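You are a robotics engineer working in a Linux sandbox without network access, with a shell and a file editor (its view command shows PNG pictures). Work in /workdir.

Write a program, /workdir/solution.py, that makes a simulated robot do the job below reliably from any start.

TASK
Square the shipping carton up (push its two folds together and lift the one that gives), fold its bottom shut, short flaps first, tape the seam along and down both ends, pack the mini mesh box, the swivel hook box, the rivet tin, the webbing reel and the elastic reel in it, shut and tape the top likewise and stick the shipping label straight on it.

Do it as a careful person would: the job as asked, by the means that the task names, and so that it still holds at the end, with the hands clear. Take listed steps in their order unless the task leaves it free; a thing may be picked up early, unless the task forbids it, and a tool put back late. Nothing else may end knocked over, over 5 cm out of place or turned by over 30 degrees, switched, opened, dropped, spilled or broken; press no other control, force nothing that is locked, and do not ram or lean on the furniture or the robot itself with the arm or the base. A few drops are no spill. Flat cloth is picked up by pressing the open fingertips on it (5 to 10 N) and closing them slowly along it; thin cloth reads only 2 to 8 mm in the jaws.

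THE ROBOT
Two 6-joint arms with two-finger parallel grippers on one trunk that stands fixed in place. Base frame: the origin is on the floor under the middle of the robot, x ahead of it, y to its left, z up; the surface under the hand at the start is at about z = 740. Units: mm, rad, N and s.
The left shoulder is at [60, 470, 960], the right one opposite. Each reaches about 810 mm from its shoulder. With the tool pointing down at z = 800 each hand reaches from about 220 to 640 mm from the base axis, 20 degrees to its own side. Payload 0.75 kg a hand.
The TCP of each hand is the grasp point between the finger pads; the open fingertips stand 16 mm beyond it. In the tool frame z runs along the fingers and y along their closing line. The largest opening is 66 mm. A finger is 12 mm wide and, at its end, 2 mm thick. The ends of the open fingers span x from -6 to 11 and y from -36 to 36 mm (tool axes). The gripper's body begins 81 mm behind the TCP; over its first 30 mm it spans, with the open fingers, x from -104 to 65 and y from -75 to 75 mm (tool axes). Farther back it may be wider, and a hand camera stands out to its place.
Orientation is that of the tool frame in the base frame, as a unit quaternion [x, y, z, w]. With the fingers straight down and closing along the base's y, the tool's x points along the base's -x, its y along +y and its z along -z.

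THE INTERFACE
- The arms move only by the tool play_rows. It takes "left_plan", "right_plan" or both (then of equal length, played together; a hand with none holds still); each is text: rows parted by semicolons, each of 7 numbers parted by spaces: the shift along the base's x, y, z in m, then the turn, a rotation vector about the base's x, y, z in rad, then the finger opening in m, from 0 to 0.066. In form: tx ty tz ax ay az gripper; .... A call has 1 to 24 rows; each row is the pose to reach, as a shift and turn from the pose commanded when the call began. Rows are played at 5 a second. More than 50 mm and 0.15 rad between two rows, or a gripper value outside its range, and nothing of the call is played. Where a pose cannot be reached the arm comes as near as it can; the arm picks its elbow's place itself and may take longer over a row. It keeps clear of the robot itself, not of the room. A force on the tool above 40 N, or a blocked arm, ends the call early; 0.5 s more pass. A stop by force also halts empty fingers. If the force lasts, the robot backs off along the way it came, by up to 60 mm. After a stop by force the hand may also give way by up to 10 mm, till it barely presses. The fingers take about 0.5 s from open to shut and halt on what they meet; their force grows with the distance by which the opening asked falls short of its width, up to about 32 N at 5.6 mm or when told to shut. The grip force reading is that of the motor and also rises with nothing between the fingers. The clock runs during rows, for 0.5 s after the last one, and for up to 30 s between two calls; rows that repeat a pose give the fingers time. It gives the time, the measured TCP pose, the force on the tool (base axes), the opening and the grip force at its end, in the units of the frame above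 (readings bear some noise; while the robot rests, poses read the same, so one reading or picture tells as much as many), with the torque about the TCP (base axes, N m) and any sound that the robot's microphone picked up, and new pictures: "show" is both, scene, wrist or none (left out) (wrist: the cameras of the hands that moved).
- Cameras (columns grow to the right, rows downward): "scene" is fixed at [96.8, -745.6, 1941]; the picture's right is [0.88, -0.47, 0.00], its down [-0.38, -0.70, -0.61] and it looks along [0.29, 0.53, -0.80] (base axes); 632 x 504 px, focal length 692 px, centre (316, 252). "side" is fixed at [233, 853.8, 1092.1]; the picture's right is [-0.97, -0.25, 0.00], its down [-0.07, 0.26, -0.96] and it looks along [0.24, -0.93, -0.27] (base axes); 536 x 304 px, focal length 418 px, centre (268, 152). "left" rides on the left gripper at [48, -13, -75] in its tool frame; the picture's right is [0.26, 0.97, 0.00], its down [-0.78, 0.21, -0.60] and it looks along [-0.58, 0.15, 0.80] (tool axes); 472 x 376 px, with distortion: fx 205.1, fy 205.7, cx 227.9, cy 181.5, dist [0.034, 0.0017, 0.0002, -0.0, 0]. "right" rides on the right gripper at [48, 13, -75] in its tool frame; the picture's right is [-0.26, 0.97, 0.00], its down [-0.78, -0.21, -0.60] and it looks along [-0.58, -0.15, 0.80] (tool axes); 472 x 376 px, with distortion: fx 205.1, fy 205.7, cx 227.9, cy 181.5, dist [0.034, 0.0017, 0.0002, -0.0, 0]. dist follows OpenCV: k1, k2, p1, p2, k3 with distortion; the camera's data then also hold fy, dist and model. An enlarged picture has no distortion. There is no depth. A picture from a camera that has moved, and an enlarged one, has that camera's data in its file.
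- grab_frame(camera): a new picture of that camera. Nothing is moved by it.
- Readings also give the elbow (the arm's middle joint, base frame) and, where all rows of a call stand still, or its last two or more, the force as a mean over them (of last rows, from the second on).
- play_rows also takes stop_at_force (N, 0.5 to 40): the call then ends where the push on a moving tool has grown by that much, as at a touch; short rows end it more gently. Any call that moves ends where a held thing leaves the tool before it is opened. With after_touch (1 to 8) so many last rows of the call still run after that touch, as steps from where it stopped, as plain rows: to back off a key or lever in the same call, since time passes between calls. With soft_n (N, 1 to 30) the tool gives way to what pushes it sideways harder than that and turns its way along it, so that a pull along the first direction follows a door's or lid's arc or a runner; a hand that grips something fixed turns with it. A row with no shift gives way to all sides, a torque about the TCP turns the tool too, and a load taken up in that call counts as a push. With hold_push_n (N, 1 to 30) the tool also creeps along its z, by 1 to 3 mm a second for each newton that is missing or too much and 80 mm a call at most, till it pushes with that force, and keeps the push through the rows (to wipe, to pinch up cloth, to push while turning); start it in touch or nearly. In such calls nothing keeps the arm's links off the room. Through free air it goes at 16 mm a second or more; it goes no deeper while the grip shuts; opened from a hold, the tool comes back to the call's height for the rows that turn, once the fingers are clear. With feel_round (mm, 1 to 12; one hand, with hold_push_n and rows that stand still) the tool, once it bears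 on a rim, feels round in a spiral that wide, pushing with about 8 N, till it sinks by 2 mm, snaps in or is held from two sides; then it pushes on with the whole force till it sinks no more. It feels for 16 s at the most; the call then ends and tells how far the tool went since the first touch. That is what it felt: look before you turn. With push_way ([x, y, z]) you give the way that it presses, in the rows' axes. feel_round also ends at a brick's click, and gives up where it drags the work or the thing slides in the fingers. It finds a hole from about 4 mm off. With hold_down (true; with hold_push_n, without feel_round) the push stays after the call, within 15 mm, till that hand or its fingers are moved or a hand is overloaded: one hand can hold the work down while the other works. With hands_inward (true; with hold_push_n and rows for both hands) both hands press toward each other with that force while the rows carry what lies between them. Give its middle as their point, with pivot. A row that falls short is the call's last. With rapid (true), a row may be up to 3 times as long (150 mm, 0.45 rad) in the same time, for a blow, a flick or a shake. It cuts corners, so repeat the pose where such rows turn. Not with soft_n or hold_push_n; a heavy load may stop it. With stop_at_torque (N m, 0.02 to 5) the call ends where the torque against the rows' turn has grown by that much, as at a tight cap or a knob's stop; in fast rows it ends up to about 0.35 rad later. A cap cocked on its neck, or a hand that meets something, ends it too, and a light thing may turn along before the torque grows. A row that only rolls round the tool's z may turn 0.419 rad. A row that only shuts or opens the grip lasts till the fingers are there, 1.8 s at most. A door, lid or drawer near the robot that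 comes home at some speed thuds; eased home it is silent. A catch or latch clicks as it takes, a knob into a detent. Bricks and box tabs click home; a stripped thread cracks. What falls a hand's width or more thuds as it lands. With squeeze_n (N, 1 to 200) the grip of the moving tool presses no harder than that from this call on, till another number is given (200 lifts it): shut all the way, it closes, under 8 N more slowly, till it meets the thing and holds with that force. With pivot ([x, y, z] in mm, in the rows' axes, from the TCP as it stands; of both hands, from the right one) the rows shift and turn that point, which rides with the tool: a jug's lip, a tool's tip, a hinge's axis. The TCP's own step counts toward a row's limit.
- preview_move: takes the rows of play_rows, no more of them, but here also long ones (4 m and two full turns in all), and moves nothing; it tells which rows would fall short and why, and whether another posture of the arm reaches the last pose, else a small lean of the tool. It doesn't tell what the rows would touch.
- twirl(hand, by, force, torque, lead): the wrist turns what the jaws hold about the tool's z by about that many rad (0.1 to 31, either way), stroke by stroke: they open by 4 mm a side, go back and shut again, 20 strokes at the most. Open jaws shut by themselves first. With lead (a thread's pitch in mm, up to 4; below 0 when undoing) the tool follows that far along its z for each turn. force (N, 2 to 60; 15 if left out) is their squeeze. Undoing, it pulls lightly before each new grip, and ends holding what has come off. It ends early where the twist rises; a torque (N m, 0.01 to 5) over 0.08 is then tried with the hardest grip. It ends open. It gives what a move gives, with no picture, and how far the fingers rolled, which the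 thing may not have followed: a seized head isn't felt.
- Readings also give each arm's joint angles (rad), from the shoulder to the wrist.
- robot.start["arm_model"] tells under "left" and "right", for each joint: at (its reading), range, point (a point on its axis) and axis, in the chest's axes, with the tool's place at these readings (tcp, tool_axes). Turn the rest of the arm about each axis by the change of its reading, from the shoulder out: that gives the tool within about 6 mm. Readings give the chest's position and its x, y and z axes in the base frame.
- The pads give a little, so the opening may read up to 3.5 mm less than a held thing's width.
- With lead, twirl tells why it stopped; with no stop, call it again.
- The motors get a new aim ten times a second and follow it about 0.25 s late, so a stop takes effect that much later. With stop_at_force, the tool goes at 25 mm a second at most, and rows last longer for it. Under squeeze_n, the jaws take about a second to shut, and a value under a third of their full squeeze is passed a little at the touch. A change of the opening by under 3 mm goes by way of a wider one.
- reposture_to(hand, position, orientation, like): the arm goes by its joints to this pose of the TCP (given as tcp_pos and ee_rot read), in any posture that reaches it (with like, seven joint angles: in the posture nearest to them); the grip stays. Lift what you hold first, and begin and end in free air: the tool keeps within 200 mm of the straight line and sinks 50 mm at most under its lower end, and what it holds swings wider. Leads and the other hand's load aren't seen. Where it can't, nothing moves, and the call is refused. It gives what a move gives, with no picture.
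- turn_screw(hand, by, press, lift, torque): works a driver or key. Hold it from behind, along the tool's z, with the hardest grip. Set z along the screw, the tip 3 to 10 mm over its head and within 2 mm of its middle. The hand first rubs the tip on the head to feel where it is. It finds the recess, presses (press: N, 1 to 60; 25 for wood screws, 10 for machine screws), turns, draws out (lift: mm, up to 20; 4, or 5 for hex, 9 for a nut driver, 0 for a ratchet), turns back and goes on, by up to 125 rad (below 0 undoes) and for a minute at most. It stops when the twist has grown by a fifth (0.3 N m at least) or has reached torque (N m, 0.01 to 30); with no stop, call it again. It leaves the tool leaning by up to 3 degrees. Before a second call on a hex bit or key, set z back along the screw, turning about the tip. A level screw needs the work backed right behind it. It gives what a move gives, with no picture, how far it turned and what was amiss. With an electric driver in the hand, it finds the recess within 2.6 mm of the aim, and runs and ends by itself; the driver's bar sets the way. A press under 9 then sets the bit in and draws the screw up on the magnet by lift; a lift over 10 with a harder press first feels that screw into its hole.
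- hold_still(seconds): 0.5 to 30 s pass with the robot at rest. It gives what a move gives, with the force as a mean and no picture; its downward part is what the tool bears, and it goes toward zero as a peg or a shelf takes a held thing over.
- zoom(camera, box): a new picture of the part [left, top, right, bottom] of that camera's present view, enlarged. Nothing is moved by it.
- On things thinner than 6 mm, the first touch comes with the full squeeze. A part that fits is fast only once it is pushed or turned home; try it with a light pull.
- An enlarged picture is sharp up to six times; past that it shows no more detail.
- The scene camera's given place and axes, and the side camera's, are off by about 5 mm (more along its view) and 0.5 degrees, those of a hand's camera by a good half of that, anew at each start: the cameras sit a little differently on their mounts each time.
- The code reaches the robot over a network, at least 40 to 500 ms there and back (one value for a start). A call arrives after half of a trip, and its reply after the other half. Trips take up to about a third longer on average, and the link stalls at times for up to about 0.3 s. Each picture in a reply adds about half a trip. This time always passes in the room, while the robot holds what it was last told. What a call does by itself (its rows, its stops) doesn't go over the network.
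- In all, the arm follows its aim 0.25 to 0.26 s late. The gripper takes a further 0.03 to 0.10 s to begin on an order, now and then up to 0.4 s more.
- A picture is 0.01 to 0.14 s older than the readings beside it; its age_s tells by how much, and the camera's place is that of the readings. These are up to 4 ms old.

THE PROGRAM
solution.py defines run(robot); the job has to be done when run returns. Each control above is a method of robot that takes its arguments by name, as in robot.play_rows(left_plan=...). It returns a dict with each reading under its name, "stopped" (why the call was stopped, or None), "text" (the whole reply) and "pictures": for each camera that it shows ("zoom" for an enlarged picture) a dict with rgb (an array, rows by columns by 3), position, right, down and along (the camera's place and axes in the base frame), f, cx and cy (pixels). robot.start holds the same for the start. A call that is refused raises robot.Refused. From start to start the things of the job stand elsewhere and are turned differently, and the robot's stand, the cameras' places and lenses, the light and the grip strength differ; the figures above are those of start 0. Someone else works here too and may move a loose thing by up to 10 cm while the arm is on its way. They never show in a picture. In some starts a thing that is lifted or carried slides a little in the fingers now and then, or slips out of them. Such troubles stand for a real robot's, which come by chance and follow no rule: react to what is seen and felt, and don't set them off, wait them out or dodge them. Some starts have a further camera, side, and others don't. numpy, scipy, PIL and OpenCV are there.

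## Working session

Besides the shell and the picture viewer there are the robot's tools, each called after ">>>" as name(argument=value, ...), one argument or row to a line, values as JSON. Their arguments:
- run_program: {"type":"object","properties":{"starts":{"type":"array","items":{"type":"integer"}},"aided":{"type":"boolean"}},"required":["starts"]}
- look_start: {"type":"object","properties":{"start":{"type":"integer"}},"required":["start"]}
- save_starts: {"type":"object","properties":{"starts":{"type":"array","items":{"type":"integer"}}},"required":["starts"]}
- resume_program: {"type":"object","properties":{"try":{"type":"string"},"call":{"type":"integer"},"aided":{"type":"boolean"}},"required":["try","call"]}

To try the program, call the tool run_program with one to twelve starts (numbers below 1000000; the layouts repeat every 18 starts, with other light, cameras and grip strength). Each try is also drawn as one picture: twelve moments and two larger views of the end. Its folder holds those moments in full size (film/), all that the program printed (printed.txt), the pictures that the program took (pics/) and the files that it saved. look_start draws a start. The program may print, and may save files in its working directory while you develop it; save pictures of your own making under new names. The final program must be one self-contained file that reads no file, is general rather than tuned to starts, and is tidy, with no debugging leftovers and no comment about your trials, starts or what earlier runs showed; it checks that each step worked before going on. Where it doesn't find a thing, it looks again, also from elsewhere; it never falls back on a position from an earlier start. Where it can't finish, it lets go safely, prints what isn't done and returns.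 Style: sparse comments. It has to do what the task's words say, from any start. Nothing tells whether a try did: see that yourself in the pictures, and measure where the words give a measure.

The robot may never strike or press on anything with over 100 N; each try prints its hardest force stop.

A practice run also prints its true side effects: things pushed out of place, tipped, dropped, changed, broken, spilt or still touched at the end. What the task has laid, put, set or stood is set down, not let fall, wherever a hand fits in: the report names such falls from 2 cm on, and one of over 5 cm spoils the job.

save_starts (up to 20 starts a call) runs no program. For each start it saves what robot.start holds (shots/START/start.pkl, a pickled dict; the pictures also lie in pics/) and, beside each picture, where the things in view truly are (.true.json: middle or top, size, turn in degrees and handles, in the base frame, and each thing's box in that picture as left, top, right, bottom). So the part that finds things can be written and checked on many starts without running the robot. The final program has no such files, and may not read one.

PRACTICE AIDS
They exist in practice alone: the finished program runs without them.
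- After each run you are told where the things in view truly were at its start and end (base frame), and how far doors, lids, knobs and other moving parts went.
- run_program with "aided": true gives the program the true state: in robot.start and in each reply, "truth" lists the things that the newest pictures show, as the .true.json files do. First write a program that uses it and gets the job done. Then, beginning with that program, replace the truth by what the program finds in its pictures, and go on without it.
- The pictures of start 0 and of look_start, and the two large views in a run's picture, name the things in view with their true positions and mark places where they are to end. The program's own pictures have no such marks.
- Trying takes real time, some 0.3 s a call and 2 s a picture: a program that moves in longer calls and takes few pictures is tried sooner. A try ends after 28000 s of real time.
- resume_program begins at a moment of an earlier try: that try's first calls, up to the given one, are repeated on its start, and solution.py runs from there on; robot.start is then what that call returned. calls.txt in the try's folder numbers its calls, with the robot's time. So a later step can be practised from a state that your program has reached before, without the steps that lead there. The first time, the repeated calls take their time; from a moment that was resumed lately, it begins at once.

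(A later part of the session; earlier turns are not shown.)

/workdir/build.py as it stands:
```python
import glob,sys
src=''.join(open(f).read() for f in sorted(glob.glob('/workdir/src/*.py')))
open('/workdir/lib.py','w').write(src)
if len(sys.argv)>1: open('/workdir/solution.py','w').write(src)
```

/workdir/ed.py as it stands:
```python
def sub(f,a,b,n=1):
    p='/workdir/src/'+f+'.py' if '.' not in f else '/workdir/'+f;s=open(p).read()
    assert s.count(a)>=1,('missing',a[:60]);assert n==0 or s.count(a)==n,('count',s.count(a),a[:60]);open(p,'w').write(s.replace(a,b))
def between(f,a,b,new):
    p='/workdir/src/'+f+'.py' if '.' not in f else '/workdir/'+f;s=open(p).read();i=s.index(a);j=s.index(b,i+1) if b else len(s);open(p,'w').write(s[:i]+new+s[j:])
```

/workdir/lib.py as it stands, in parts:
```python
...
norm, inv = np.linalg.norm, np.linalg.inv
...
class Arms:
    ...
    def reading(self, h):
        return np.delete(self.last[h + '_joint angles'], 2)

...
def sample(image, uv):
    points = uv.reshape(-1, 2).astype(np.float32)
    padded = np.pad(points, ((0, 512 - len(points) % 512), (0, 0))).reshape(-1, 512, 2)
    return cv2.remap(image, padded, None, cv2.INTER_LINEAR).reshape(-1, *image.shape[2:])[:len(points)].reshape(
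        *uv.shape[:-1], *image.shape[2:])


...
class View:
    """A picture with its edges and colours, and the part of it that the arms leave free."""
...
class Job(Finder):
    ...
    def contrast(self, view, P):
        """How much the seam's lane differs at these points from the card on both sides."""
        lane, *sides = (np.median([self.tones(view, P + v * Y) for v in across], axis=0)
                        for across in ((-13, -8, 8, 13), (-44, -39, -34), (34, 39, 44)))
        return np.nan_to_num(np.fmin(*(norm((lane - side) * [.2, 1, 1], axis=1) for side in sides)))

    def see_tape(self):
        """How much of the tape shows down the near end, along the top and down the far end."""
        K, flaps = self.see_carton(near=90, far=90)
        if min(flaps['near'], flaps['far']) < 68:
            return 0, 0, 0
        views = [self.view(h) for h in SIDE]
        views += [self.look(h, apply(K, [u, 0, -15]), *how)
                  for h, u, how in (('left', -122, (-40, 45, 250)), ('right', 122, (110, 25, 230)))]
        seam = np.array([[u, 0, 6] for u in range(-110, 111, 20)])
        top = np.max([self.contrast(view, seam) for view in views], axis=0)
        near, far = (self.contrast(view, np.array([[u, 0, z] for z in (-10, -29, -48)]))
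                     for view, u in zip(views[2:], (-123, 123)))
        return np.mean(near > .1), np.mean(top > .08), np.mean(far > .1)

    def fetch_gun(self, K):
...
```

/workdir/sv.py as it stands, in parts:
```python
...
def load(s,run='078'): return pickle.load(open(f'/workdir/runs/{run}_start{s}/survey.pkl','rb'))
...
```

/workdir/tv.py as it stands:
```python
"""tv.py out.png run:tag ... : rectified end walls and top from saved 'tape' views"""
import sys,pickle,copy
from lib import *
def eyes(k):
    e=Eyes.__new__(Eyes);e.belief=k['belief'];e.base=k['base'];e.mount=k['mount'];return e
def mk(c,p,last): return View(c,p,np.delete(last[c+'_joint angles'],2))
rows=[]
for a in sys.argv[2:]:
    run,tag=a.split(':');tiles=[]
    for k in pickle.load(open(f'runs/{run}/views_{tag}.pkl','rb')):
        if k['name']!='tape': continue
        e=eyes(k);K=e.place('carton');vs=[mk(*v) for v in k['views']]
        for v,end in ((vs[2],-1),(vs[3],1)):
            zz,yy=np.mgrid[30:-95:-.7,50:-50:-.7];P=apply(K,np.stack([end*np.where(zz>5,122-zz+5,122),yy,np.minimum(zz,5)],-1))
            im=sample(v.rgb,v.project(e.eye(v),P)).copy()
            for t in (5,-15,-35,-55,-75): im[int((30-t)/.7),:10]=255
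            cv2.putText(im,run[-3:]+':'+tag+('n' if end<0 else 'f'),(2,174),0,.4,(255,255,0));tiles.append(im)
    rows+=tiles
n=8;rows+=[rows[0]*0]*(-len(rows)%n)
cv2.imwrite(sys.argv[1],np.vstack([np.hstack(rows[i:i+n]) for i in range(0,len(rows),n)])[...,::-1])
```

View /workdir/m.png

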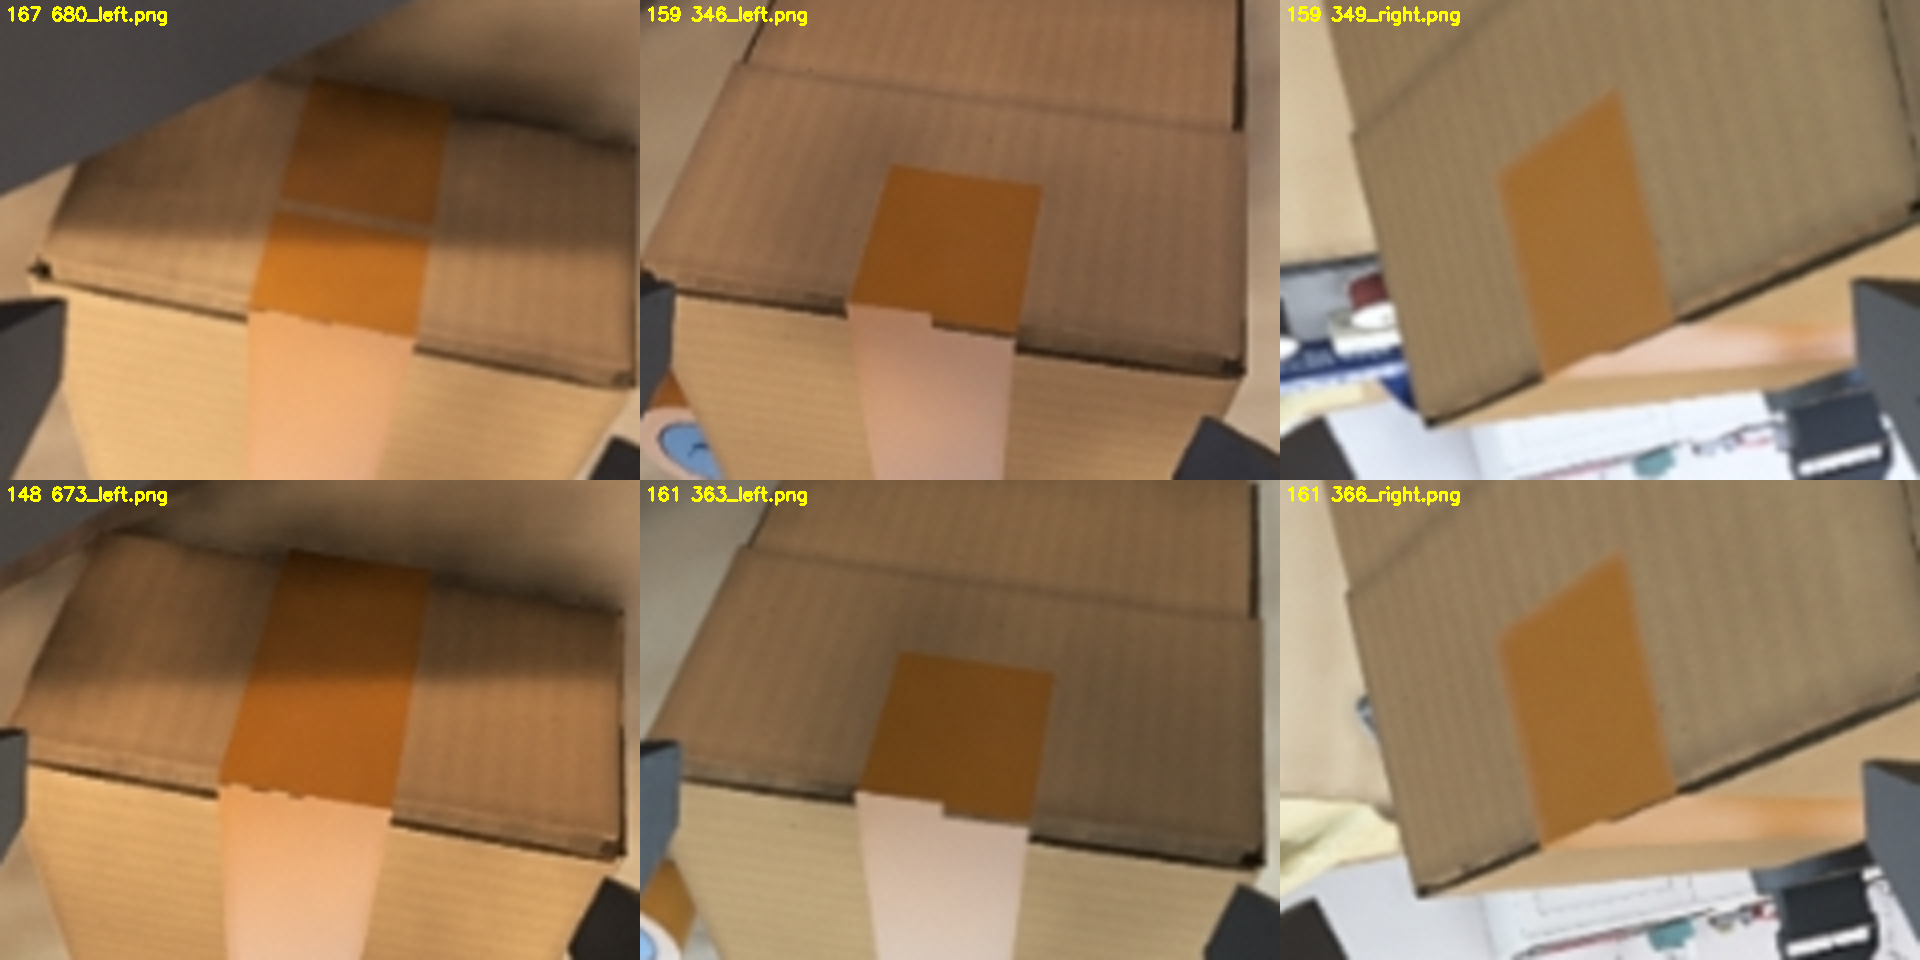

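```bash
cd /workdir; ls -d runs/*/views_*.pkl | awk -F/ '{print $2}' | sort | uniq | tr '\n' ' ' | tail -c 900; echo; cat dj.py
```

```text
tart19 095_start21 095_start29 095_start31 095_start32 095_start35 095_start36 095_start38 095_start40 095_start42 095_start45 095_start46 097_start102 097_start106 097_start107 097_start108 097_start111 097_start113 098_start0 098_start1 098_start10 098_start11 098_start2 098_start3 098_start4 098_start5 098_start6 098_start7 098_start8 098_start9 099_start0 099_start1 099_start10 099_start11 099_start2 099_start3 099_start4 099_start5 099_start6 099_start7 099_start8 099_start9 100_start120 100_start121 100_start122 100_start123 100_start124 100_start125 100_start126 100_start127 100_start128 100_start129 100_start130 100_start131 102_start0 102_start1 102_start10 102_start16 102_start3 102_start4 102_start5 102_start8 103_start132 103_start133 103_start134 103_start135 103_start136 103_start137 103_start138 103_start139 103_start140 103_start141 103_start142 103_start143 104_start136 
"""dev harness round Job: logs against truth, saves views, marks each step"""
import sys,time,copy
from dev import *
def trace(*a): print(*a,file=open('trace.txt','a'))
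def caller():
    f=[x for x in traceback.extract_stack() if x.filename.endswith('lib.py') and x.name not in('go','move','clasp','settle','feel','swing','look','play','view','run','roll','rub')]
    return '%s:%d'%(f[-1].name,f[-1].lineno) if f else '?'
def true_of(s,name):
    T=s.T
    try:
        if name in('kit','tray'):
            if 'picking tray' in T: t=T['picking tray'];return flat(*t['centre'][:2],rad(t['yaw'])),[]
            t=T['mini mesh box'];return flat(*t['centre'][:2],rad(t['yaw']))@pose([0,-90,0]),[]
        if name=='gun': g=T['blue tape gun'];return pose([*g['centre'][:2],769],Rz(rad(g['yaw'])))@pose([141.5,-50.5,0]),[]
        if name=='held gun': return gun_truth(T['blue tape gun'],(s.tcp('right')@inv(handle(38)))[:3,:3])@HANDLE,[]
        if name=='held label': return None,[]
        if name=='label': t=T[name];return pose(t['centre'],Rz(rad(t['yaw']+90))),[]
        if name in KIT: t=T[name];return flat(*t['centre'][:2],rad(t['yaw']),t['centre'][2]-PACKING[name][1]/2),[]
        c=T['carton'];C=flat(*c['centre'][:2],rad(c['yaw']))
        if name=='flat carton': return C,[]
        a=s.wall
        if name=='tube': return C,[rad(a)]
        if name=='carton':
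            yaw=wrap(rad(c['yaw']+35),np.pi)-rad(35);upright=c['centre'][2]<830;sh=rad(90-a)*(-1 if upright else 1)
            K=flat(*c['centre'][:2],yaw,841 if upright else 924)@pose([85*np.sin(sh),2+85*np.cos(sh),0])
            fl=[T.get(n+(' top flap' if upright else ' bottom flap'),{}).get('now',np.nan) for n in (('right','front','left','back') if upright else ('left','front','right','back'))]
            return K,[sh,*rad(fl),np.pi/2*upright]
    except KeyError: pass
    return None,[]
class DevJob(Mixin,Job):
    CHEAT=();SNAP=();GUNTRUTH=False
    def __init__(s,robot):
        s.wall=0;s.at=0;s.kept=[];s.cpu=time.process_time();s.t0=time.time();s.robot=robot;s.last=robot.start;robot.start['clock']>1 or super().__init__(robot);s.devinit();s.t0=time.time();s.cpu=time.process_time();s.kept=[]
    def up(s,r):
        super().up(r)
        for n,t in s.now.items():
            if n in('left wall','right wall'): s.wall=t['now']
            if n=='back wall': s.wall=180-t['now']
    def view(s,camera,picture=None):
        if picture is None:
            r=s.robot.grab_frame(camera=camera);s.up(r);picture=r['pictures'][camera]
        v=super().view(camera,picture);v.picture=picture;v.last={k:x for k,x in s.last.items() if k not in('pictures','truth')}
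        return v
    def keep(s,name,views,**k):
        s.kept.append(dict(name=name,views=[(v.camera,v.picture,v.last) for v in views],belief=copy.deepcopy(s.belief),base=dict(s.base),mount=s.mount,true=true_of(s,name),T=dict(s.T),at=caller(),**k))
    def report(s,name,ok,views,what='find'):
        T,e=true_of(s,name);P=s.place(name);v=s.belief[name][6:];o='%s %s %s %s '%(caller(),what,name,'+'.join(v.camera for v in views))+('%.2f'%s.share if ok else 'FAIL %.2f'%s.share);bad=not ok
        if T is not None:
            d=P[:3,3]-T[:3,3];a=deg(wrap(heading(P)-heading(T),np.pi if 'box' in name or name=='tray' else 2*np.pi))*(not name.endswith(('tin','reel')))
            o+=' at%s err%s %.1f'%(T[:2,3].round(),d.round(1),a);bad|=norm(d)>(7 if s.at else 18) or abs(a)>4
            if name=='held gun':
                K=true_of(s,'carton')[0];G=T@inv(HANDLE);Gb=P@inv(HANDLE);H=HANDLE@inv(P)@s.tcp('right');o=o[:o.index(' at[')]+' roller%s err%s rot%s H%s a%.0f'%(apply(inv(K),G[:3,3]).round(),((Gb-G)[:3,3]@K[:3,:3]).round(),deg(rotvec(inv(G)@Gb)).round(),H[:3,3].round(),deg(np.arctan2(H[0,2],-H[2,2])));bad=not ok or norm((Gb-G)[:3,3])>7
            if len(v): o+=' v%s true%s'%(deg(v).round(),deg(np.array(e)).round());bad|=np.nanmax(np.abs(deg(v-e)))>12
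            if bad and name in s.CHEAT:
                s.expect(name,T,[0]*(6+len(v)),np.where(np.isnan(e),v,e));name=='held gun' or s.mind(name);o+=' CHEAT';ok=True
        log(('!! ' if bad else '   ')+o);return ok
    def fit(s,*a,**k):
        r=super().fit(*a,**k);s.share=np.median(list(r.values()));return r
    def find(s,name,views,*a,**k):
        s.keep(name,views,args=a,kw={n:x for n,x in k.items() if n!='bias'});return s.report(name,super().find(name,views,*a,**k),views)
    def locate(s,name,views,*a,**k):
        s.keep(name,views,args=a,kw=k,locate=1);r=super().locate(name,views,*a,**k);s.report(name,r,views,'locate');return r
    def rub(s,end,*a):
        super().rub(end,*a);s.rolled(a+((136*end,*a[-1]),),{})
    def roll(s,*a,**k):
        r=super().roll(*a,**k);s.rolled(a,k);return r
    def rolled(s,a,k):
        if not s.GUNTRUTH: return
        vs=[s.view(c) for c in ('right',)];s.keep('roll',vs,H=s.gun,stop=a[-1],push=k.get('push'))
        T=true_of(s,'held gun')[0];H=HANDLE@inv(T)@s.tcp('right');K=true_of(s,'carton')[0];G=inv(K)@T@inv(HANDLE)
        log('   roll',a[-1],'true',G[:3,3].round(),'bel',s.roller().round(),'slant %.0f'%deg(np.arctan2(G[0,0],-G[2,0])),'H',H[:3,3].round(),'a%.0f g%.1f'%(deg(np.arctan2(H[0,2],-H[2,2])),s.width('right')))
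    def wallpic(s,camera,end,text=''):
        K=true_of(s,'carton')[0];v=s.view(camera);zz,yy=np.mgrid[40:-90:-.8,50:-50:-.8];P=apply(K,np.stack([end*np.where(zz>5,122-zz+5,122),yy,np.minimum(zz,5)],-1))
        u=v.project(s.eye(v),P).reshape(-1,2);c=u.mean(0);w=45
        z=View(camera,s.robot.zoom(camera=camera,box=[int(c[0]-w),int(c[1]-w*.8),int(c[0]+w),int(c[1]+w*.8)])['pictures']['zoom'])
        im=sample(z.rgb,z.project(s.eye(z),P)).copy()
        for t in range(0,-81,-20): im[int((40-t)/.8),:10]=255
        cv2.putText(im,text,(2,158),0,.4,(255,255,0));cv2.imwrite('wall_%06.1f_%s.png'%(s.last['clock'],camera),im[...,::-1])
    def see_tape(s):
        s.cs=[];r=super().see_tape();f=lambda a:''.join('%d'%min(9,x*30) for x in a)
        if s.cs: s.keep('tape',[c[0] for c in s.cs[:4]]);log('   tape near',f(s.cs[4][1]),'far',f(s.cs[5][1]),'top',*[f(c[1]) for c in s.cs[:4]],np.round(r,2).tolist())
        else: log('   tape: flaps open')
        return r
    def gun_state(s):
        for c in ('scene','right','left'): s.up(s.robot.grab_frame(camera=c))
        g=s.T['blue tape gun'];return 'gun c%s h%s tilt %s yaw %s z%s'%(np.round(g['centre']),np.round(g['handles'][0]),g.get('tilt'),g.get('yaw'),g.get('foot_top_z'))
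    def likeliest(s,names,views,p,span):
        s.keep('lie',views,p=p,span=span);r=super().likeliest(names,views,p,span);log('   likeliest',r[0],'%.2f'%r[1],s.place(r[0])[:2,3].round(),round(deg(heading(s.place(r[0])))));return r
    def seek_gun(s):
        try: return super().seek_gun()
        finally: log('   GUN',s.last['clock'],s.gun_state())
    def hang_gun(s,G):
        r=super().hang_gun(G);log('   GUN hang',r);return r
    def drag_gun(s,G):
        super().drag_gun(G);log('   GUN drag')
    def contrast(s,view,P):
        r=super().contrast(view,P);s.cs.append((view,r));return r
    def see_label(s,L):
        r=super().see_label(L);log('   seat',None if r is None else (r[:2,3].round(),round(deg(heading(r)),1)));return r
    def check_grips(s):
        try: super().check_grips()
        except Slipped as e: log('!! SLIP',s.last['clock'],caller(),e,s.last['stopped']);raise
    def tape_spans(s):
        r=super().tape_spans();v=s.view('left');s.keep('span',[v]);log('   span',r,np.nanmedian(s.tones(v,lattice([124,-10,12],[125,10,20],5))[:,1]).round(2));return r
    def move(s,*a,**k):
        ok=super().move(*a,**k);c=caller();o='%.1f %s '%(s.last['clock'],c)
        if any(x.name in('swing','look') for x in traceback.extract_stack()): return ok
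        want={h:(k[h][-1] if isinstance(k.get(h),list) else k.get(h)) for h in SIDE}
        for h in SIDE:
            if want[h] is not None or k.get('g'+h[0]) is not None or k.get('f'+h[0]) is not None:
                T=s.tcp(h);W=s.goal[h] if want[h] is None else want[h];o+='%s p%s e%s r%.0f F%s g%.0f | '%(h[0],apply(T,TIP).round(),(T-W)[:3,3].round(),deg(apart(T,W)[1]),np.round(s.last[h+'_wrist_force']),s.width(h))
        for h,(n,w) in s.holding.items():
            if c.startswith(('take_gun','lay_gun')) and h=='right':
                s.up(s.robot.grab_frame(camera=h));T=true_of(s,'held gun')[0];H=HANDLE@inv(T)@s.tcp(h);o+='H%s a%.0f low%.0f '%(H[:3,3].round(),grip_angle(H),s.T['blue tape gun']['foot_top_z'][0])
            elif n in KIT:
                s.up(s.robot.grab_frame(camera=h));t=s.T[n];o+='in%s t%.0f '%(apply(inv(s.tcp(h)),t['centre']).round(),t.get('tilt',0))
        if c.split(':')[0] in s.SNAP:
            s.up(s.robot.grab_frame(camera='scene'));o+=s.state()
        trace(o.replace('.]',']').replace('. ',' '));return ok
    def play(s,rows,grips,**k):
        c0=dict(s.cmd);ok=super().play(rows,grips,**k)
        with open('plays.pkl','ab') as f: pickle.dump(dict(at=caller(),ok=ok,k=k,hands=list(grips),c0=c0,cmd=dict(s.cmd),last={a:b for a,b in s.last.items() if a not in('pictures','truth')}),f)
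        return ok
    def state(s):
        o=''
        for n,t in sorted(s.now.items()):
            if 'flap' in n:
                if abs(t['now'])>1.5 and abs(t['now']-90)>.6: o+=''.join(w[0] for w in n.split()).upper()+'=%.0f '%t['now']
            elif n=='carton': o+='C%s y%.0f t%.0f W=%.0f '%(np.array(t['centre']).astype(int),t['yaw'],t['tilt'],s.wall)
            elif 'tape' in n and 'gun' not in n: o+='<%s> '%n
        return o
    def mark(s,tag):
        pickle.dump(s.kept,open('views_%s.pkl'%tag,'wb'));s.kept=[]
        s.wait(.5);s.qq={h:s.q(h) for h in SIDE}
        pickle.dump({k:v for k,v in s.__dict__.items() if k not in('robot','last')},open(f'mark_{tag}.pkl','wb'))
        log('MARK',tag,'t',s.last['clock'],'real %.0f cpu %.0f'%(time.time()-s.t0,time.process_time()-s.cpu),s.state())
def runner(upto=99,cls=DevJob,**options):
    def run(robot):
        for k,v in options.items(): setattr(cls,k,v)
        s=cls(robot);steps=s.steps()
        try:
            while s.at<min(upto,len(steps)):
                steps[s.at][1]();s.at+=1;s.mark(s.at)
        except Exception:
            log(' / '.join(l.strip().replace('File "/workdir/','') for l in traceback.format_exc().split('\n')[3:] if 'File' in l or l[:1]!=' ')[-700:]);pickle.dump(s.kept,open('views_x.pkl','wb'))
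        for h in SIDE if upto==99 else ():
            try: s.leave(h)
            except Exception as e: log('Fail leave',h,repr(e))
    return run
```

```bash
cd /workdir; cat > gp.py <<'EOF'
import sys,pickle,glob
from lib import *
def eyes(k):
    e=Job.__new__(Job);e.belief=k['belief'];e.base=k['base'];e.mount=k['mount'];return e
def mk(c,p,last): return View(c,p,np.delete(last[c+'_joint angles'],2))
for f in sorted(sum([glob.glob('runs/%s*/views_%s.pkl'%(r,t)) for r in sys.argv[1:] for t in (7,13)],[]),key=lambda f:(f[-6:],f)):
    try: ks=pickle.load(open(f,'rb'))
    except Exception as e: print(f,e);continue
    for k in ks:
        if k['name']!='tape': continue
        e=eyes(k);vs=[mk(*v) for v in k['views']];o=f[5:].replace('/views','').replace('.pkl','').ljust(18)
        for v,u in ((vs[2],-123),(vs[3],123)):
            z=np.arange(-8,-51,-1.);c=e.contrast(v,np.array([[u,0,t] for t in z]));i=c.argmin()
            o+=' | med %.2f min %.2f ratio %.2f at %d'%(np.median(c),c.min(),c.min()/np.median(c),z[i])
        print(o)
EOF
python3 gp.py 100 102 103 104 2>&1 | grep -v Warn
```

```text
100_start120_13    | med 0.40 min 0.30 ratio 0.76 at -48 | med 0.34 min 0.30 ratio 0.90 at -13
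100_start121_13    | med 0.32 min 0.31 ratio 0.95 at -39 | med 0.36 min 0.34 ratio 0.95 at -11
100_start122_13    | med 0.26 min 0.25 ratio 0.97 at -19 | med 0.36 min 0.35 ratio 0.98 at -49
100_start126_13    | med 0.33 min 0.32 ratio 0.97 at -28 | med 0.36 min 0.35 ratio 0.97 at -16
100_start129_13    | med 0.03 min 0.02 ratio 0.50 at -33 | med 0.37 min 0.36 ratio 0.99 at -16
100_start129_13    | med 0.32 min 0.29 ratio 0.91 at -48 | med 0.36 min 0.35 ratio 0.96 at -16
100_start131_13    | med 0.25 min 0.24 ratio 0.93 at -49 | med 0.37 min 0.36 ratio 0.98 at -15
103_start132_13    | med 0.29 min 0.28 ratio 0.97 at -37 | med 0.36 min 0.35 ratio 0.97 at -16
103_start133_13    | med 0.32 min 0.30 ratio 0.94 at -44 | med 0.39 min 0.39 ratio 0.98 at -48
103_start134_13    | med 0.01 min 0.00 ratio 0.36 at -24 | med 0.38 min 0.37 ratio 0.97 at -30
103_start134_13    | med 0.33 min 0.32 ratio 0.96 at -43 | med 0.38 min 0.38 ratio 0.98 at -9
103_start135_13    | med 0.31 min 0.29 ratio 0.94 at -44 | med 0.36 min 0.35 ratio 0.97 at -17
103_start136_13    | med 0.03 min 0.00 ratio 0.15 at -38 | med 0.38 min 0.37 ratio 0.96 at -50
103_start136_13    | med 0.34 min 0.31 ratio 0.90 at -50 | med 0.37 min 0.36 ratio 0.97 at -12
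103_start138_13    | med 0.34 min 0.32 ratio 0.94 at -47 | med 0.02 min 0.01 ratio 0.27 at -38
103_start138_13    | med 0.34 min 0.32 ratio 0.96 at -41 | med 0.34 min 0.32 ratio 0.93 at -9
103_start139_13    | med 0.32 min 0.31 ratio 0.97 at -43 | med 0.37 min 0.37 ratio 0.98 at -12
103_start140_13    | med 0.29 min 0.28 ratio 0.97 at -45 | med 0.33 min 0.31 ratio 0.96 at -17
103_start141_13    | med 0.32 min 0.30 ratio 0.95 at -50 | med 0.32 min 0.32 ratio 0.97 at -31
103_start142_13    | med 0.02 min 0.01 ratio 0.42 at -9 | med 0.39 min 0.38 ratio 0.98 at -45
103_start142_13    | med 0.33 min 0.30 ratio 0.94 at -50 | med 0.39 min 0.38 ratio 0.98 at -43
103_start143_13    | med 0.37 min 0.35 ratio 0.93 at -47 | med 0.33 min 0.29 ratio 0.89 at -12
100_start120_7     | med 0.42 min 0.42 ratio 0.99 at -29 | med 0.30 min 0.26 ratio 0.85 at -9
100_start121_7     | med 0.38 min 0.37 ratio 0.95 at -44 | med 0.34 min 0.33 ratio 0.96 at -8
100_start122_7     | med 0.32 min 0.29 ratio 0.92 at -41 | med 0.36 min 0.34 ratio 0.95 at -50
100_start126_7     | med 0.37 min 0.35 ratio 0.95 at -44 | med 0.35 min 0.34 ratio 0.97 at -25
100_start127_7     | med 0.39 min 0.38 ratio 0.97 at -36 | med 0.38 min 0.35 ratio 0.93 at -50
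100_start128_7     | med 0.38 min 0.35 ratio 0.93 at -45 | med 0.35 min 0.32 ratio 0.89 at -50
100_start129_7     | med 0.02 min 0.01 ratio 0.67 at -30 | med 0.36 min 0.34 ratio 0.96 at -22
100_start129_7     | med 0.36 min 0.35 ratio 0.97 at -50 | med 0.36 min 0.35 ratio 0.98 at -22
100_start130_7     | med 0.35 min 0.33 ratio 0.93 at -46 | med 0.38 min 0.37 ratio 0.96 at -50
100_start131_7     | med 0.34 min 0.29 ratio 0.87 at -45 | med 0.38 min 0.36 ratio 0.97 at -45
103_start132_7     | med 0.39 min 0.36 ratio 0.92 at -50 | med 0.34 min 0.32 ratio 0.94 at -50
103_start133_7     | med 0.38 min 0.37 ratio 0.97 at -21 | med 0.41 min 0.39 ratio 0.97 at -50
103_start134_7     | med 0.37 min 0.35 ratio 0.95 at -38 | med 0.37 min 0.30 ratio 0.80 at -50
103_start135_7     | med 0.39 min 0.37 ratio 0.95 at -50 | med 0.33 min 0.30 ratio 0.91 at -8
103_start136_7     | med 0.37 min 0.01 ratio 0.03 at -43 | med 0.37 min 0.35 ratio 0.94 at -8
103_start136_7     | med 0.37 min 0.01 ratio 0.03 at -43 | med 0.38 min 0.35 ratio 0.94 at -8
103_start136_7     | med 0.36 min 0.01 ratio 0.03 at -44 | med 0.38 min 0.35 ratio 0.93 at -10
103_start136_7     | med 0.36 min 0.02 ratio 0.05 at -43 | med 0.38 min 0.35 ratio 0.92 at -9
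103_start138_7     | med 0.38 min 0.37 ratio 0.97 at -23 | med 0.33 min 0.29 ratio 0.88 at -10
103_start139_7     | med 0.39 min 0.36 ratio 0.93 at -43 | med 0.34 min 0.31 ratio 0.92 at -9
103_start140_7     | med 0.37 min 0.35 ratio 0.94 at -46 | med 0.32 min 0.31 ratio 0.98 at -15
103_start141_7     | med 0.39 min 0.36 ratio 0.94 at -48 | med 0.31 min 0.29 ratio 0.96 at -17
103_start142_7     | med 0.36 min 0.35 ratio 0.96 at -35 | med 0.39 min 0.38 ratio 0.98 at -32
103_start143_7     | med 0.40 min 0.39 ratio 0.97 at -50 | med 0.28 min 0.26 ratio 0.94 at -10
104_start136_7     | med 0.35 min 0.01 ratio 0.04 at -43 | med 0.37 min 0.35 ratio 0.94 at -11
104_start136_7     | med 0.34 min 0.01 ratio 0.04 at -45 | med 0.38 min 0.36 ratio 0.94 at -50
104_start136_7     | med 0.35 min 0.01 ratio 0.02 at -43 | med 0.38 min 0.35 ratio 0.94 at -13
104_start136_7     | med 0.35 min 0.33 ratio 0.93 at -36 | med 0.38 min 0.36 ratio 0.95 at -50
```

```bash
cd /workdir; cat > gp2.py <<'EOF'
from lib import *
import json
from PIL import Image
f='runs/106_start167/pics/680_left';j=json.load(open(f+'.json'));j['rgb']=np.array(Image.open(f+'.png').convert('RGB'))
print({k:v for k,v in j.items() if k!='rgb'})
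j.setdefault('f',j.get('fx'))
v=View('left',j)
t=np.linspace(0,1,45)[:,None]
def line(a,b): return sample(v.tones,(np.array(a)*(1-t)+np.array(b)*t)/4+[150,50]-.375)
lane=line((336,305),(372,130));l=line((205,285),(260,110));r=line((465,325),(490,150))
c=np.minimum(*[norm((lane-s)*[.2,1,1],axis=1) for s in (l,r)]);print(c.round(2),c.min()/np.median(c))
EOF
python3 gp2.py; python3 tv.py m.png 100_start120:13 103_start143:13 100_start129:13 103_start134:7
```

```text
{'position': [107.3, 189.5, 1003.9], 'right': [0.514, 0.8457, -0.1432], 'down': [0.4728, -0.14, 0.87], 'along': [0.7157, -0.5149, -0.4718], 'f': 205.1, 'cx': 227.9, 'cy': 181.5, 'fy': 205.7, 'dist': [0.034, 0.0017, 0.0002, -0.0, 0], 'model': 'radial', 'age_s': 0.074}
[0.4  0.41 0.41 0.4  0.4  0.4  0.4  0.39 0.39 0.38 0.38 0.38 0.37 0.36
 0.36 0.36 0.37 0.37 0.35 0.31 0.22 0.12 0.08 0.12 0.21 0.28 0.31 0.31
 0.3  0.3  0.31 0.31 0.31 0.32 0.31 0.3  0.3  0.31 0.31 0.32 0.32 0.33
 0.33 0.32 0.32] 0.26012364158979095
```

View /workdir/m.png

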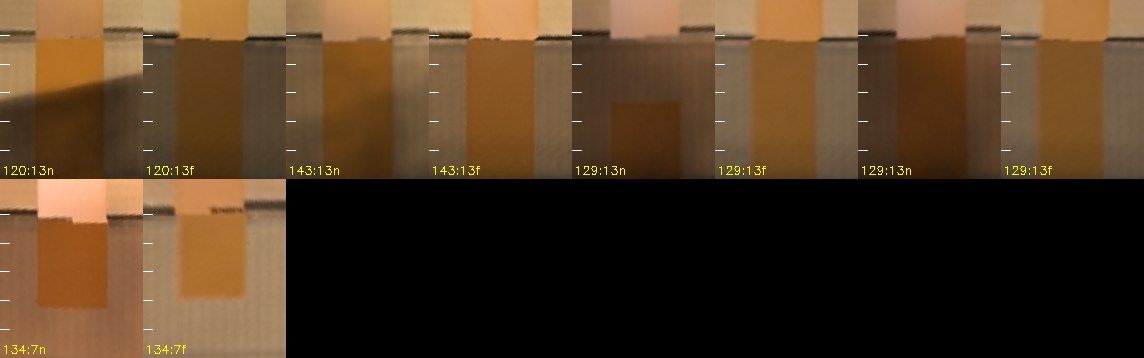

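```bash
cd /workdir; cat > e1.py <<'EOF'
from ed import *
sub('g_tape','''        near, far = (self.contrast(view, np.array([[u, 0, z] for z in (-10, -29, -48)]))
                     for view, u in zip(views[2:], (-123, 123)))
        return np.mean(near > .1), np.mean(top > .08), np.mean(far > .1)
''','''        ends = [self.contrast(view, np.array([[u, 0, z] for z in range(-47, -8)]))
                for view, u in zip(views[2:], (-123, 123))]
        near, far = (np.mean(end > max(.1, .6 * np.median(end))) for end in ends)
        return near, np.mean(top > .08), far
''')
EOF
python3 e1.py; grep -n -i "stop" dev.py | head; grep -i "stop" runs/10[0-4]*/log.txt | cut -c1-230 | head -20; sed -n 1,200p runs/106_start164/calls.txt | awk '{d=$2-p;p=$2; print $1,$2,$4,d}' | head -0; ls runs/106_start164
```

```text
36:        if not ok: log('STOP',s.last['clock'],str(s.last['stopped'])[:100],*[(s.tcp(h)[:3,3].round(),s.q(h).round(2).tolist()) for h in a[1]])
runs/100_start120/log.txt:!! SLIP 463.6 hang_gun:1747 the fallen gun has slipped out of the hand stopped in row 16 (right hand): the held thing left the tool; the commanded pose is now the measured one
runs/100_start120/log.txt:!! SLIP 543.1 hang_gun:1747 the fallen gun has slipped out of the hand stopped in row 14 (right hand): the held thing left the tool; the commanded pose is now the measured one
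runs/100_start120/log.txt:!! SLIP 669.4 hang_gun:1747 the fallen gun has slipped out of the hand stopped in row 22 (right hand): the held thing left the tool; the commanded pose is now the measured one
runs/100_start120/log.txt:!! SLIP 743.8 hang_gun:1747 the fallen gun has slipped out of the hand stopped in row 22 (right hand): the held thing left the tool; the commanded pose is now the measured one
runs/100_start124/log.txt:!! SLIP 641.9 hang_gun:1747 the fallen gun has slipped out of the hand stopped in row 19 (right hand): the held thing left the tool; the commanded pose is now the measured one
runs/100_start124/log.txt:!! SLIP 791.9 hang_gun:1747 the fallen gun has slipped out of the hand stopped in row 18 (right hand): the held thing left the tool; the commanded pose is now the measured one
runs/100_start124/log.txt:!! SLIP 917.3 hang_gun:1747 the fallen gun has slipped out of the hand stopped in row 22 (right hand): the held thing left the tool; the commanded pose is now the measured one
runs/100_start124/log.txt:!! SLIP 1015.4 hang_gun:1747 the fallen gun has slipped out of the hand stopped in row 14 (right hand): the held thing left the tool; the commanded pose is now the measured one
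runs/100_start127/log.txt:STOP 981.2 stopped in row 17 (right hand): the force on the tool passed its limit at 42 N (the readings are fro (array([451.,  62., 926.]), [0.89, 0.44, 1.54, -0.4, 0.63, 0.61]) (array([336., -70., 910.])
runs/100_start127/log.txt:STOP 1028.9 stopped in row 15 (right hand): the force on the tool passed its limit at 40 N (the readings are fro (array([365., -52., 903.]), [0.74, 0.37, 1.82, 1.04, 0.62, 2.02])
runs/100_start127/log.txt:STOP 1035.3 stopped in row 15 (left hand): the force on the tool passed its limit at 40 N (the readings are from (array([380.,  57., 908.]), [1.02, 0.36, 1.73, -0.56, 0.59, 0.86])
runs/100_start127/log.txt:STOP 1140.8 stopped in row 3 (right hand): the force on the tool passed its limit at 40 N (the readings are from (array([ 572.,  -67., 1020.]), [0.51, 0.66, 0.94, 0.69, 0.95, -0.85])
runs/100_start128/log.txt:!! SLIP 761.8 hang_gun:1747 the fallen gun has slipped out of the hand stopped in row 5 (right hand): the held thing left the tool; the commanded pose is now the measured one
runs/100_start128/log.txt:!! SLIP 846.7 hang_gun:1747 the fallen gun has slipped out of the hand stopped in row 22 (right hand): the held thing left the tool; the commanded pose is now the measured one
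runs/100_start128/log.txt:!! SLIP 983.3 hang_gun:1747 the fallen gun has slipped out of the hand stopped in row 16 (right hand): the held thing left the tool; the commanded pose is now the measured one
runs/100_start130/log.txt:!! SLIP 695.0 hang_gun:1747 the fallen gun has slipped out of the hand stopped in row 22 (right hand): the held thing left the tool; the commanded pose is now the measured one
runs/100_start130/log.txt:!! SLIP 850.0 hang_gun:1747 the fallen gun has slipped out of the hand stopped in row 22 (right hand): the held thing left the tool; the commanded pose is now the measured one
runs/100_start130/log.txt:!! SLIP 933.6 hang_gun:1747 the fallen gun has slipped out of the hand stopped in row 22 (right hand): the held thing left the tool; the commanded pose is now the measured one
runs/100_start130/log.txt:STOP 1562.0 stopped in row 3 (right hand): the force on the tool passed its limit at 48 N (the readings are from (array([ 416., -647.,  808.]), [-0.46, 0.38, 1.96, 0.01, 0.73, 0.95])
runs/100_start130/log.txt:STOP 1563.3 stopped in row 2 (right hand): the force on the tool passed its limit at 46 N (the readings are from (array([ 418., -648.,  808.]), [-0.46, 0.38, 1.96, 0.0, 0.71, 0.96])
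calls.txt
film
film.png
pics
printed.txt
solution.py
```

```bash
cd /workdir; grep -h "!!\|Fail" runs/103*/log.txt runs/102*/log.txt | cut -c1-190 | head -70
```

```text
!! see_gun:1879 find held gun left 0.92 roller[111.   6.  19.] err[-8. -4. -6.] rot[-1. -1. -2.] H[-210.   33.   -1.] a37
!! see_gun:1879 find held gun left 0.94 roller[110.   6.  22.] err[-6. -4.  6.] rot[-3. -0. -1.] H[-199.   32.    0.] a39
!! see_gun:1879 find held gun left 0.92 roller[112.   7.  19.] err[-4. -4. -5.] rot[-4. -1. -2.] H[-206.   33.    0.] a37
!! see_carton:1413 find carton left+right 0.77 at[363.  -5.] err[0.2 0.1 0. ] 0.2 v[ 2. 87. 83. 88. 74. -0.] true[ 2. 90. 90. 90. 90.  0.]
!! see_gun:1879 find held gun left 0.88 roller[117.   2.  27.] err[-9. -1. -7.] rot[-1. -0. -3.] H[-210.   35.   -1.] a36
!! discover:1048 find gun right 0.84 at[ 550. -265.] err[  4.2 -34.8   0. ] -16.2
!! discover:1049 locate gun right 0.80 at[ 550. -265.] err[-12.6 -26.    0. ] -16.7
!! discover:1049 locate gun right 0.74 at[ 550. -265.] err[-10. -24.   0.] -16.7
!! discover:1049 locate gun right 0.72 at[ 550. -265.] err[ -9.9 -23.9   0. ] -16.7
!! drag_carton:1289 find flat carton left+right 0.94 at[404. 157.] err[-9.2  1.3  0. ] 2.0
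!! seek:1040 find tube right 0.91 at[398. -19.] err[-6.8  3.9  0. ] 0.3 v[93.] true[93.]
!! approach:1072 find gun right 0.96 at[ 549. -278.] err[-1.2 10.4  0. ] 1.6
!! approach:1072 find gun right 0.96 at[ 549. -278.] err[-1.4  9.3  0. ] 0.9
!! see_gun:1879 find held gun left 0.86 roller[107.  10.  20.] err[-7. -0. -2.] rot[-2. -1. -0.] H[-201.   32.    0.] a43
!! approach:1072 find gun right 0.96 at[ 537. -235.] err[-2.7  9.2  0. ] 1.2
!! see_gun:1879 find held gun left 0.85 roller[204.  20.  28.] err[-10.   6.  -9.] rot[ 1. -0. -0.] H[-214.   34.   -6.] a46
!! see_gun:1879 find held gun left 0.86 roller[116.   7.  32.] err[-17.  -2. -10.] rot[-5. -1. -2.] H[-217.   35.   -6.] a47
!! see_gun:1879 find held gun left 0.79 roller[129. -10.   9.] err[-33.   4.  12.] rot[-3.  1. -7.] H[-194.   34.   -7.] a48
!! approach:1072 find gun right 0.96 at[ 551. -248.] err[-1.8  8.3  0. ] 1.0
!! see_gun:1879 find held gun left 0.82 roller[210.   3.  30.] err[-10.   5.  -7.] rot[ 1. -0. -1.] H[-210.   34.   -2.] a41
!! see_gun:1879 find held gun left 0.88 roller[115.   4.  29.] err[-10.   1.   3.] rot[-1. -1. -1.] H[-201.   33.   -3.] a42
!! seek:1040 find label right 0.88 at[330. -33.] err[-5.1  5.8  0. ] -0.1
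!! seek:1040 find tube right 0.93 at[380. -53.] err[0.4 8.9 0. ] -0.3 v[91.] true[93.]
!! approach:1072 find gun right 0.91 at[ 584. -318.] err[3.5 7.2 0. ] 1.2
!! SLIP 495.5 take_gun:1867 the tape gun has slipped out of the hand None
!! see_carton:1413 find carton left+right FAIL 0.46 at[390.  35.] err[-29.5 -48.4   0. ] 14.4 v[ 2. 87. 90. 88. 90. -0.] true[ 2. 89. 53. 89. 48.  0.]
!! approach:1072 find gun right 0.91 at[ 586. -313.] err[3.2 6.7 0. ] 1.1
!! approach:1072 find gun right 0.96 at[ 576. -342.] err[3.  6.8 0. ] 1.2
!! see_gun:1879 find held gun left 0.80 roller[207.  -0.  25.] err[-5. -3. -8.] rot[-4. -1. -1.] H[-216.   34.    3.] a36
!! see_gun:1879 find held gun left 0.88 roller[111.  -2.  27.] err[-9.  2. -6.] rot[ 0. -0. -2.] H[-219.   34.    2.] a36
!! approach:1072 find gun right 0.96 at[ 475. -387.] err[4.6 7.2 0. ] 1.1
!! see_gun:1879 find held gun left 0.89 roller[104.  11.  20.] err[-8. -0. -7.] rot[-1. -0. -1.] H[-212.   33.   -7.] a43
!! see_carton:1413 find carton left+right 0.74 at[362. -17.] err[-4.2  3.2  0. ] 0.2 v[ 2. 88. 87. 88. 73.  0.] true[ 2. 90. 90. 90. 90.  0.]
!! approach:1072 find gun right 0.96 at[ 473. -393.] err[5.1 7.9 0. ] 1.4
!! see_gun:1879 find held gun left 0.78 roller[208.   2.  30.] err[ -8.   4. -11.] rot[ 1. -0. -0.] H[-212.   34.   -3.] a40
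!! see_gun:1879 find held gun left 0.91 roller[105.   7.  27.] err[-7.  2. -9.] rot[-1.  0. -0.] H[-214.   33.   -5.] a42
!! approach:1072 find gun right 0.96 at[ 473. -397.] err[5.  8.4 0. ] 1.3
!! approach:1072 find gun right 0.96 at[ 472. -395.] err[4.8 7.9 0. ] 1.0
!! see_gun:1879 find held gun left 0.92 roller[107.   1.  21.] err[-6.  4. -4.] rot[ 2. -0.  0.] H[-209.   32.   -3.] a42
!! see_carton:1413 find carton left+right 0.83 at[354.  -8.] err[-4.4  5.6  0. ] 0.9 v[-2. -0.  0.  1.  1. 89.] true[-2. -0.  1. -0.  1. 90.]
!! approach:1072 find swivel hook box left 0.89 at[582. 422.] err[-7.3  0.7  0.2] 0.5
!! approach:1072 find rivet tin left 0.83 at[480. 422.] err[-7.2  1.7 -0.5] 0.0
!! see_packed:2104 find rivet tin left 0.72 at[419. -57.] err[-4.2  6.1  0.7] -0.0
!! approach:1072 find elastic reel left 0.89 at[487. 509.] err[-7.3  0.4  0.4] 0.0
!! see_carton:1413 find carton left+right 0.88 at[353.  -6.] err[-3.8  6.   0. ] 0.7 v[ -2.  85. -43.  87. -43.  88.] true[ -2.  84. -42.  86. -43.  90.]
!! see_carton:1413 find carton left+right 0.92 at[355.  -7.] err[-5.5  5.   0. ] 0.7 v[-1. 84. 32. 87. 12. 88.] true[-1. 84. 32. 86. 13. 90.]
!! see_carton:1413 find carton left+right 0.92 at[355.  -7.] err[-5.1  5.1  0. ] 0.8 v[-1. 84. 32. 88. 12. 86.] true[-1. 84. 32. 86. 13. 90.]
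!! see_carton:1413 find carton right 0.88 at[355.  -6.] err[-6.8  5.7  0. ] 0.8 v[-1. 84. 90. 88. 89. 87.] true[-1. 90. 90. 90. 89. 90.]
!! approach:1072 find gun right 0.96 at[ 472. -395.] err[4.3 8.6 0. ] 1.3
!! see_gun:1879 find held gun left 0.89 roller[104.   5.  23.] err[-7.  5. -6.] rot[ 1. -0. -0.] H[-213.   33.   -2.] a43
!! approach:1072 find gun right 0.96 at[ 474. -394.] err[4.7 7.7 0. ] 1.3
!! see_gun:1879 find held gun left 0.94 roller[106.   2.  22.] err[-4.  5. -5.] rot[ 2. -0.  1.] H[-208.   33.   -1.] a42
!! seek:1040 find label right 0.93 at[ 607. -333.] err[0.2 9.  0. ] 0.4
!! seek:1040 find label right 0.89 at[328. -40.] err[-4.6  6.2  0. ] -0.0
!! approach:1072 find tray left 0.88 at[537. 427.] err[-7.2 -0.5  0. ] 0.5
!! seek:1040 find tray left 0.93 at[610. 347.] err[-7.5  2.7  0. ] 1.1
!! approach:1072 find kit left 0.92 at[649. 357.] err[-9.6  1.1  0. ] -0.1
!! seek:1040 find kit left 0.97 at[505. 426.] err[-7.   1.3  0. ] 0.2
!! approach:1072 find flat carton left+right 0.96 at[464.  30.] err[-7. -2.  0.] -0.4
!! drag_carton:1289 find flat carton left+right 0.97 at[411.  86.] err[-6.7 -2.2  0. ] -0.1
!! drag_carton:1289 find flat carton left+right 0.97 at[403.  97.] err[-7.2 -0.6  0. ] -0.0
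!! approach:1072 find flat carton left+right 0.89 at[403.  97.] err[-7.1  1.   0. ] -0.1
!! seek:1040 find tube right 0.91 at[399. -13.] err[-8.6 -0.3  0. ] -0.2 v[93.] true[93.]
!! see_carton:1413 find carton left+right 0.91 at[367. -10.] err[-7.4 -1.2  0. ] 0.1 v[ 2. 88.  0. 86. -3.  2.] true[ 2. 89. -1. 86. -1.  0.]
!! see_gun:1879 find held gun left 0.90 roller[211.  -9.  33.] err[-6. -7.  1.] rot[-1. -0. -1.] H[-197.   33.    3.] a34
!! SLIP 474.6 stroke:1927 the tape gun has slipped out of the hand None
!! seek_gun:1746 find roll down right+right+right FAIL 0.65
!! see_carton:1413 find carton left+right 0.88 at[398.  28.] err[-7.4 -1.1  0. ] 0.3 v[ 3. 88. 53. 89. 47. -2.] true[ 2. 89. 53. 89. 47.  0.]
!! approach:1072 find gun right FAIL 0.00 at[730. -67.] err[-173.7 -265.3    0. ] -91.7
!! seek:1040 find gun right FAIL 0.09 at[730. -67.] err[-173.7 -265.3    0. ] -91.7
```

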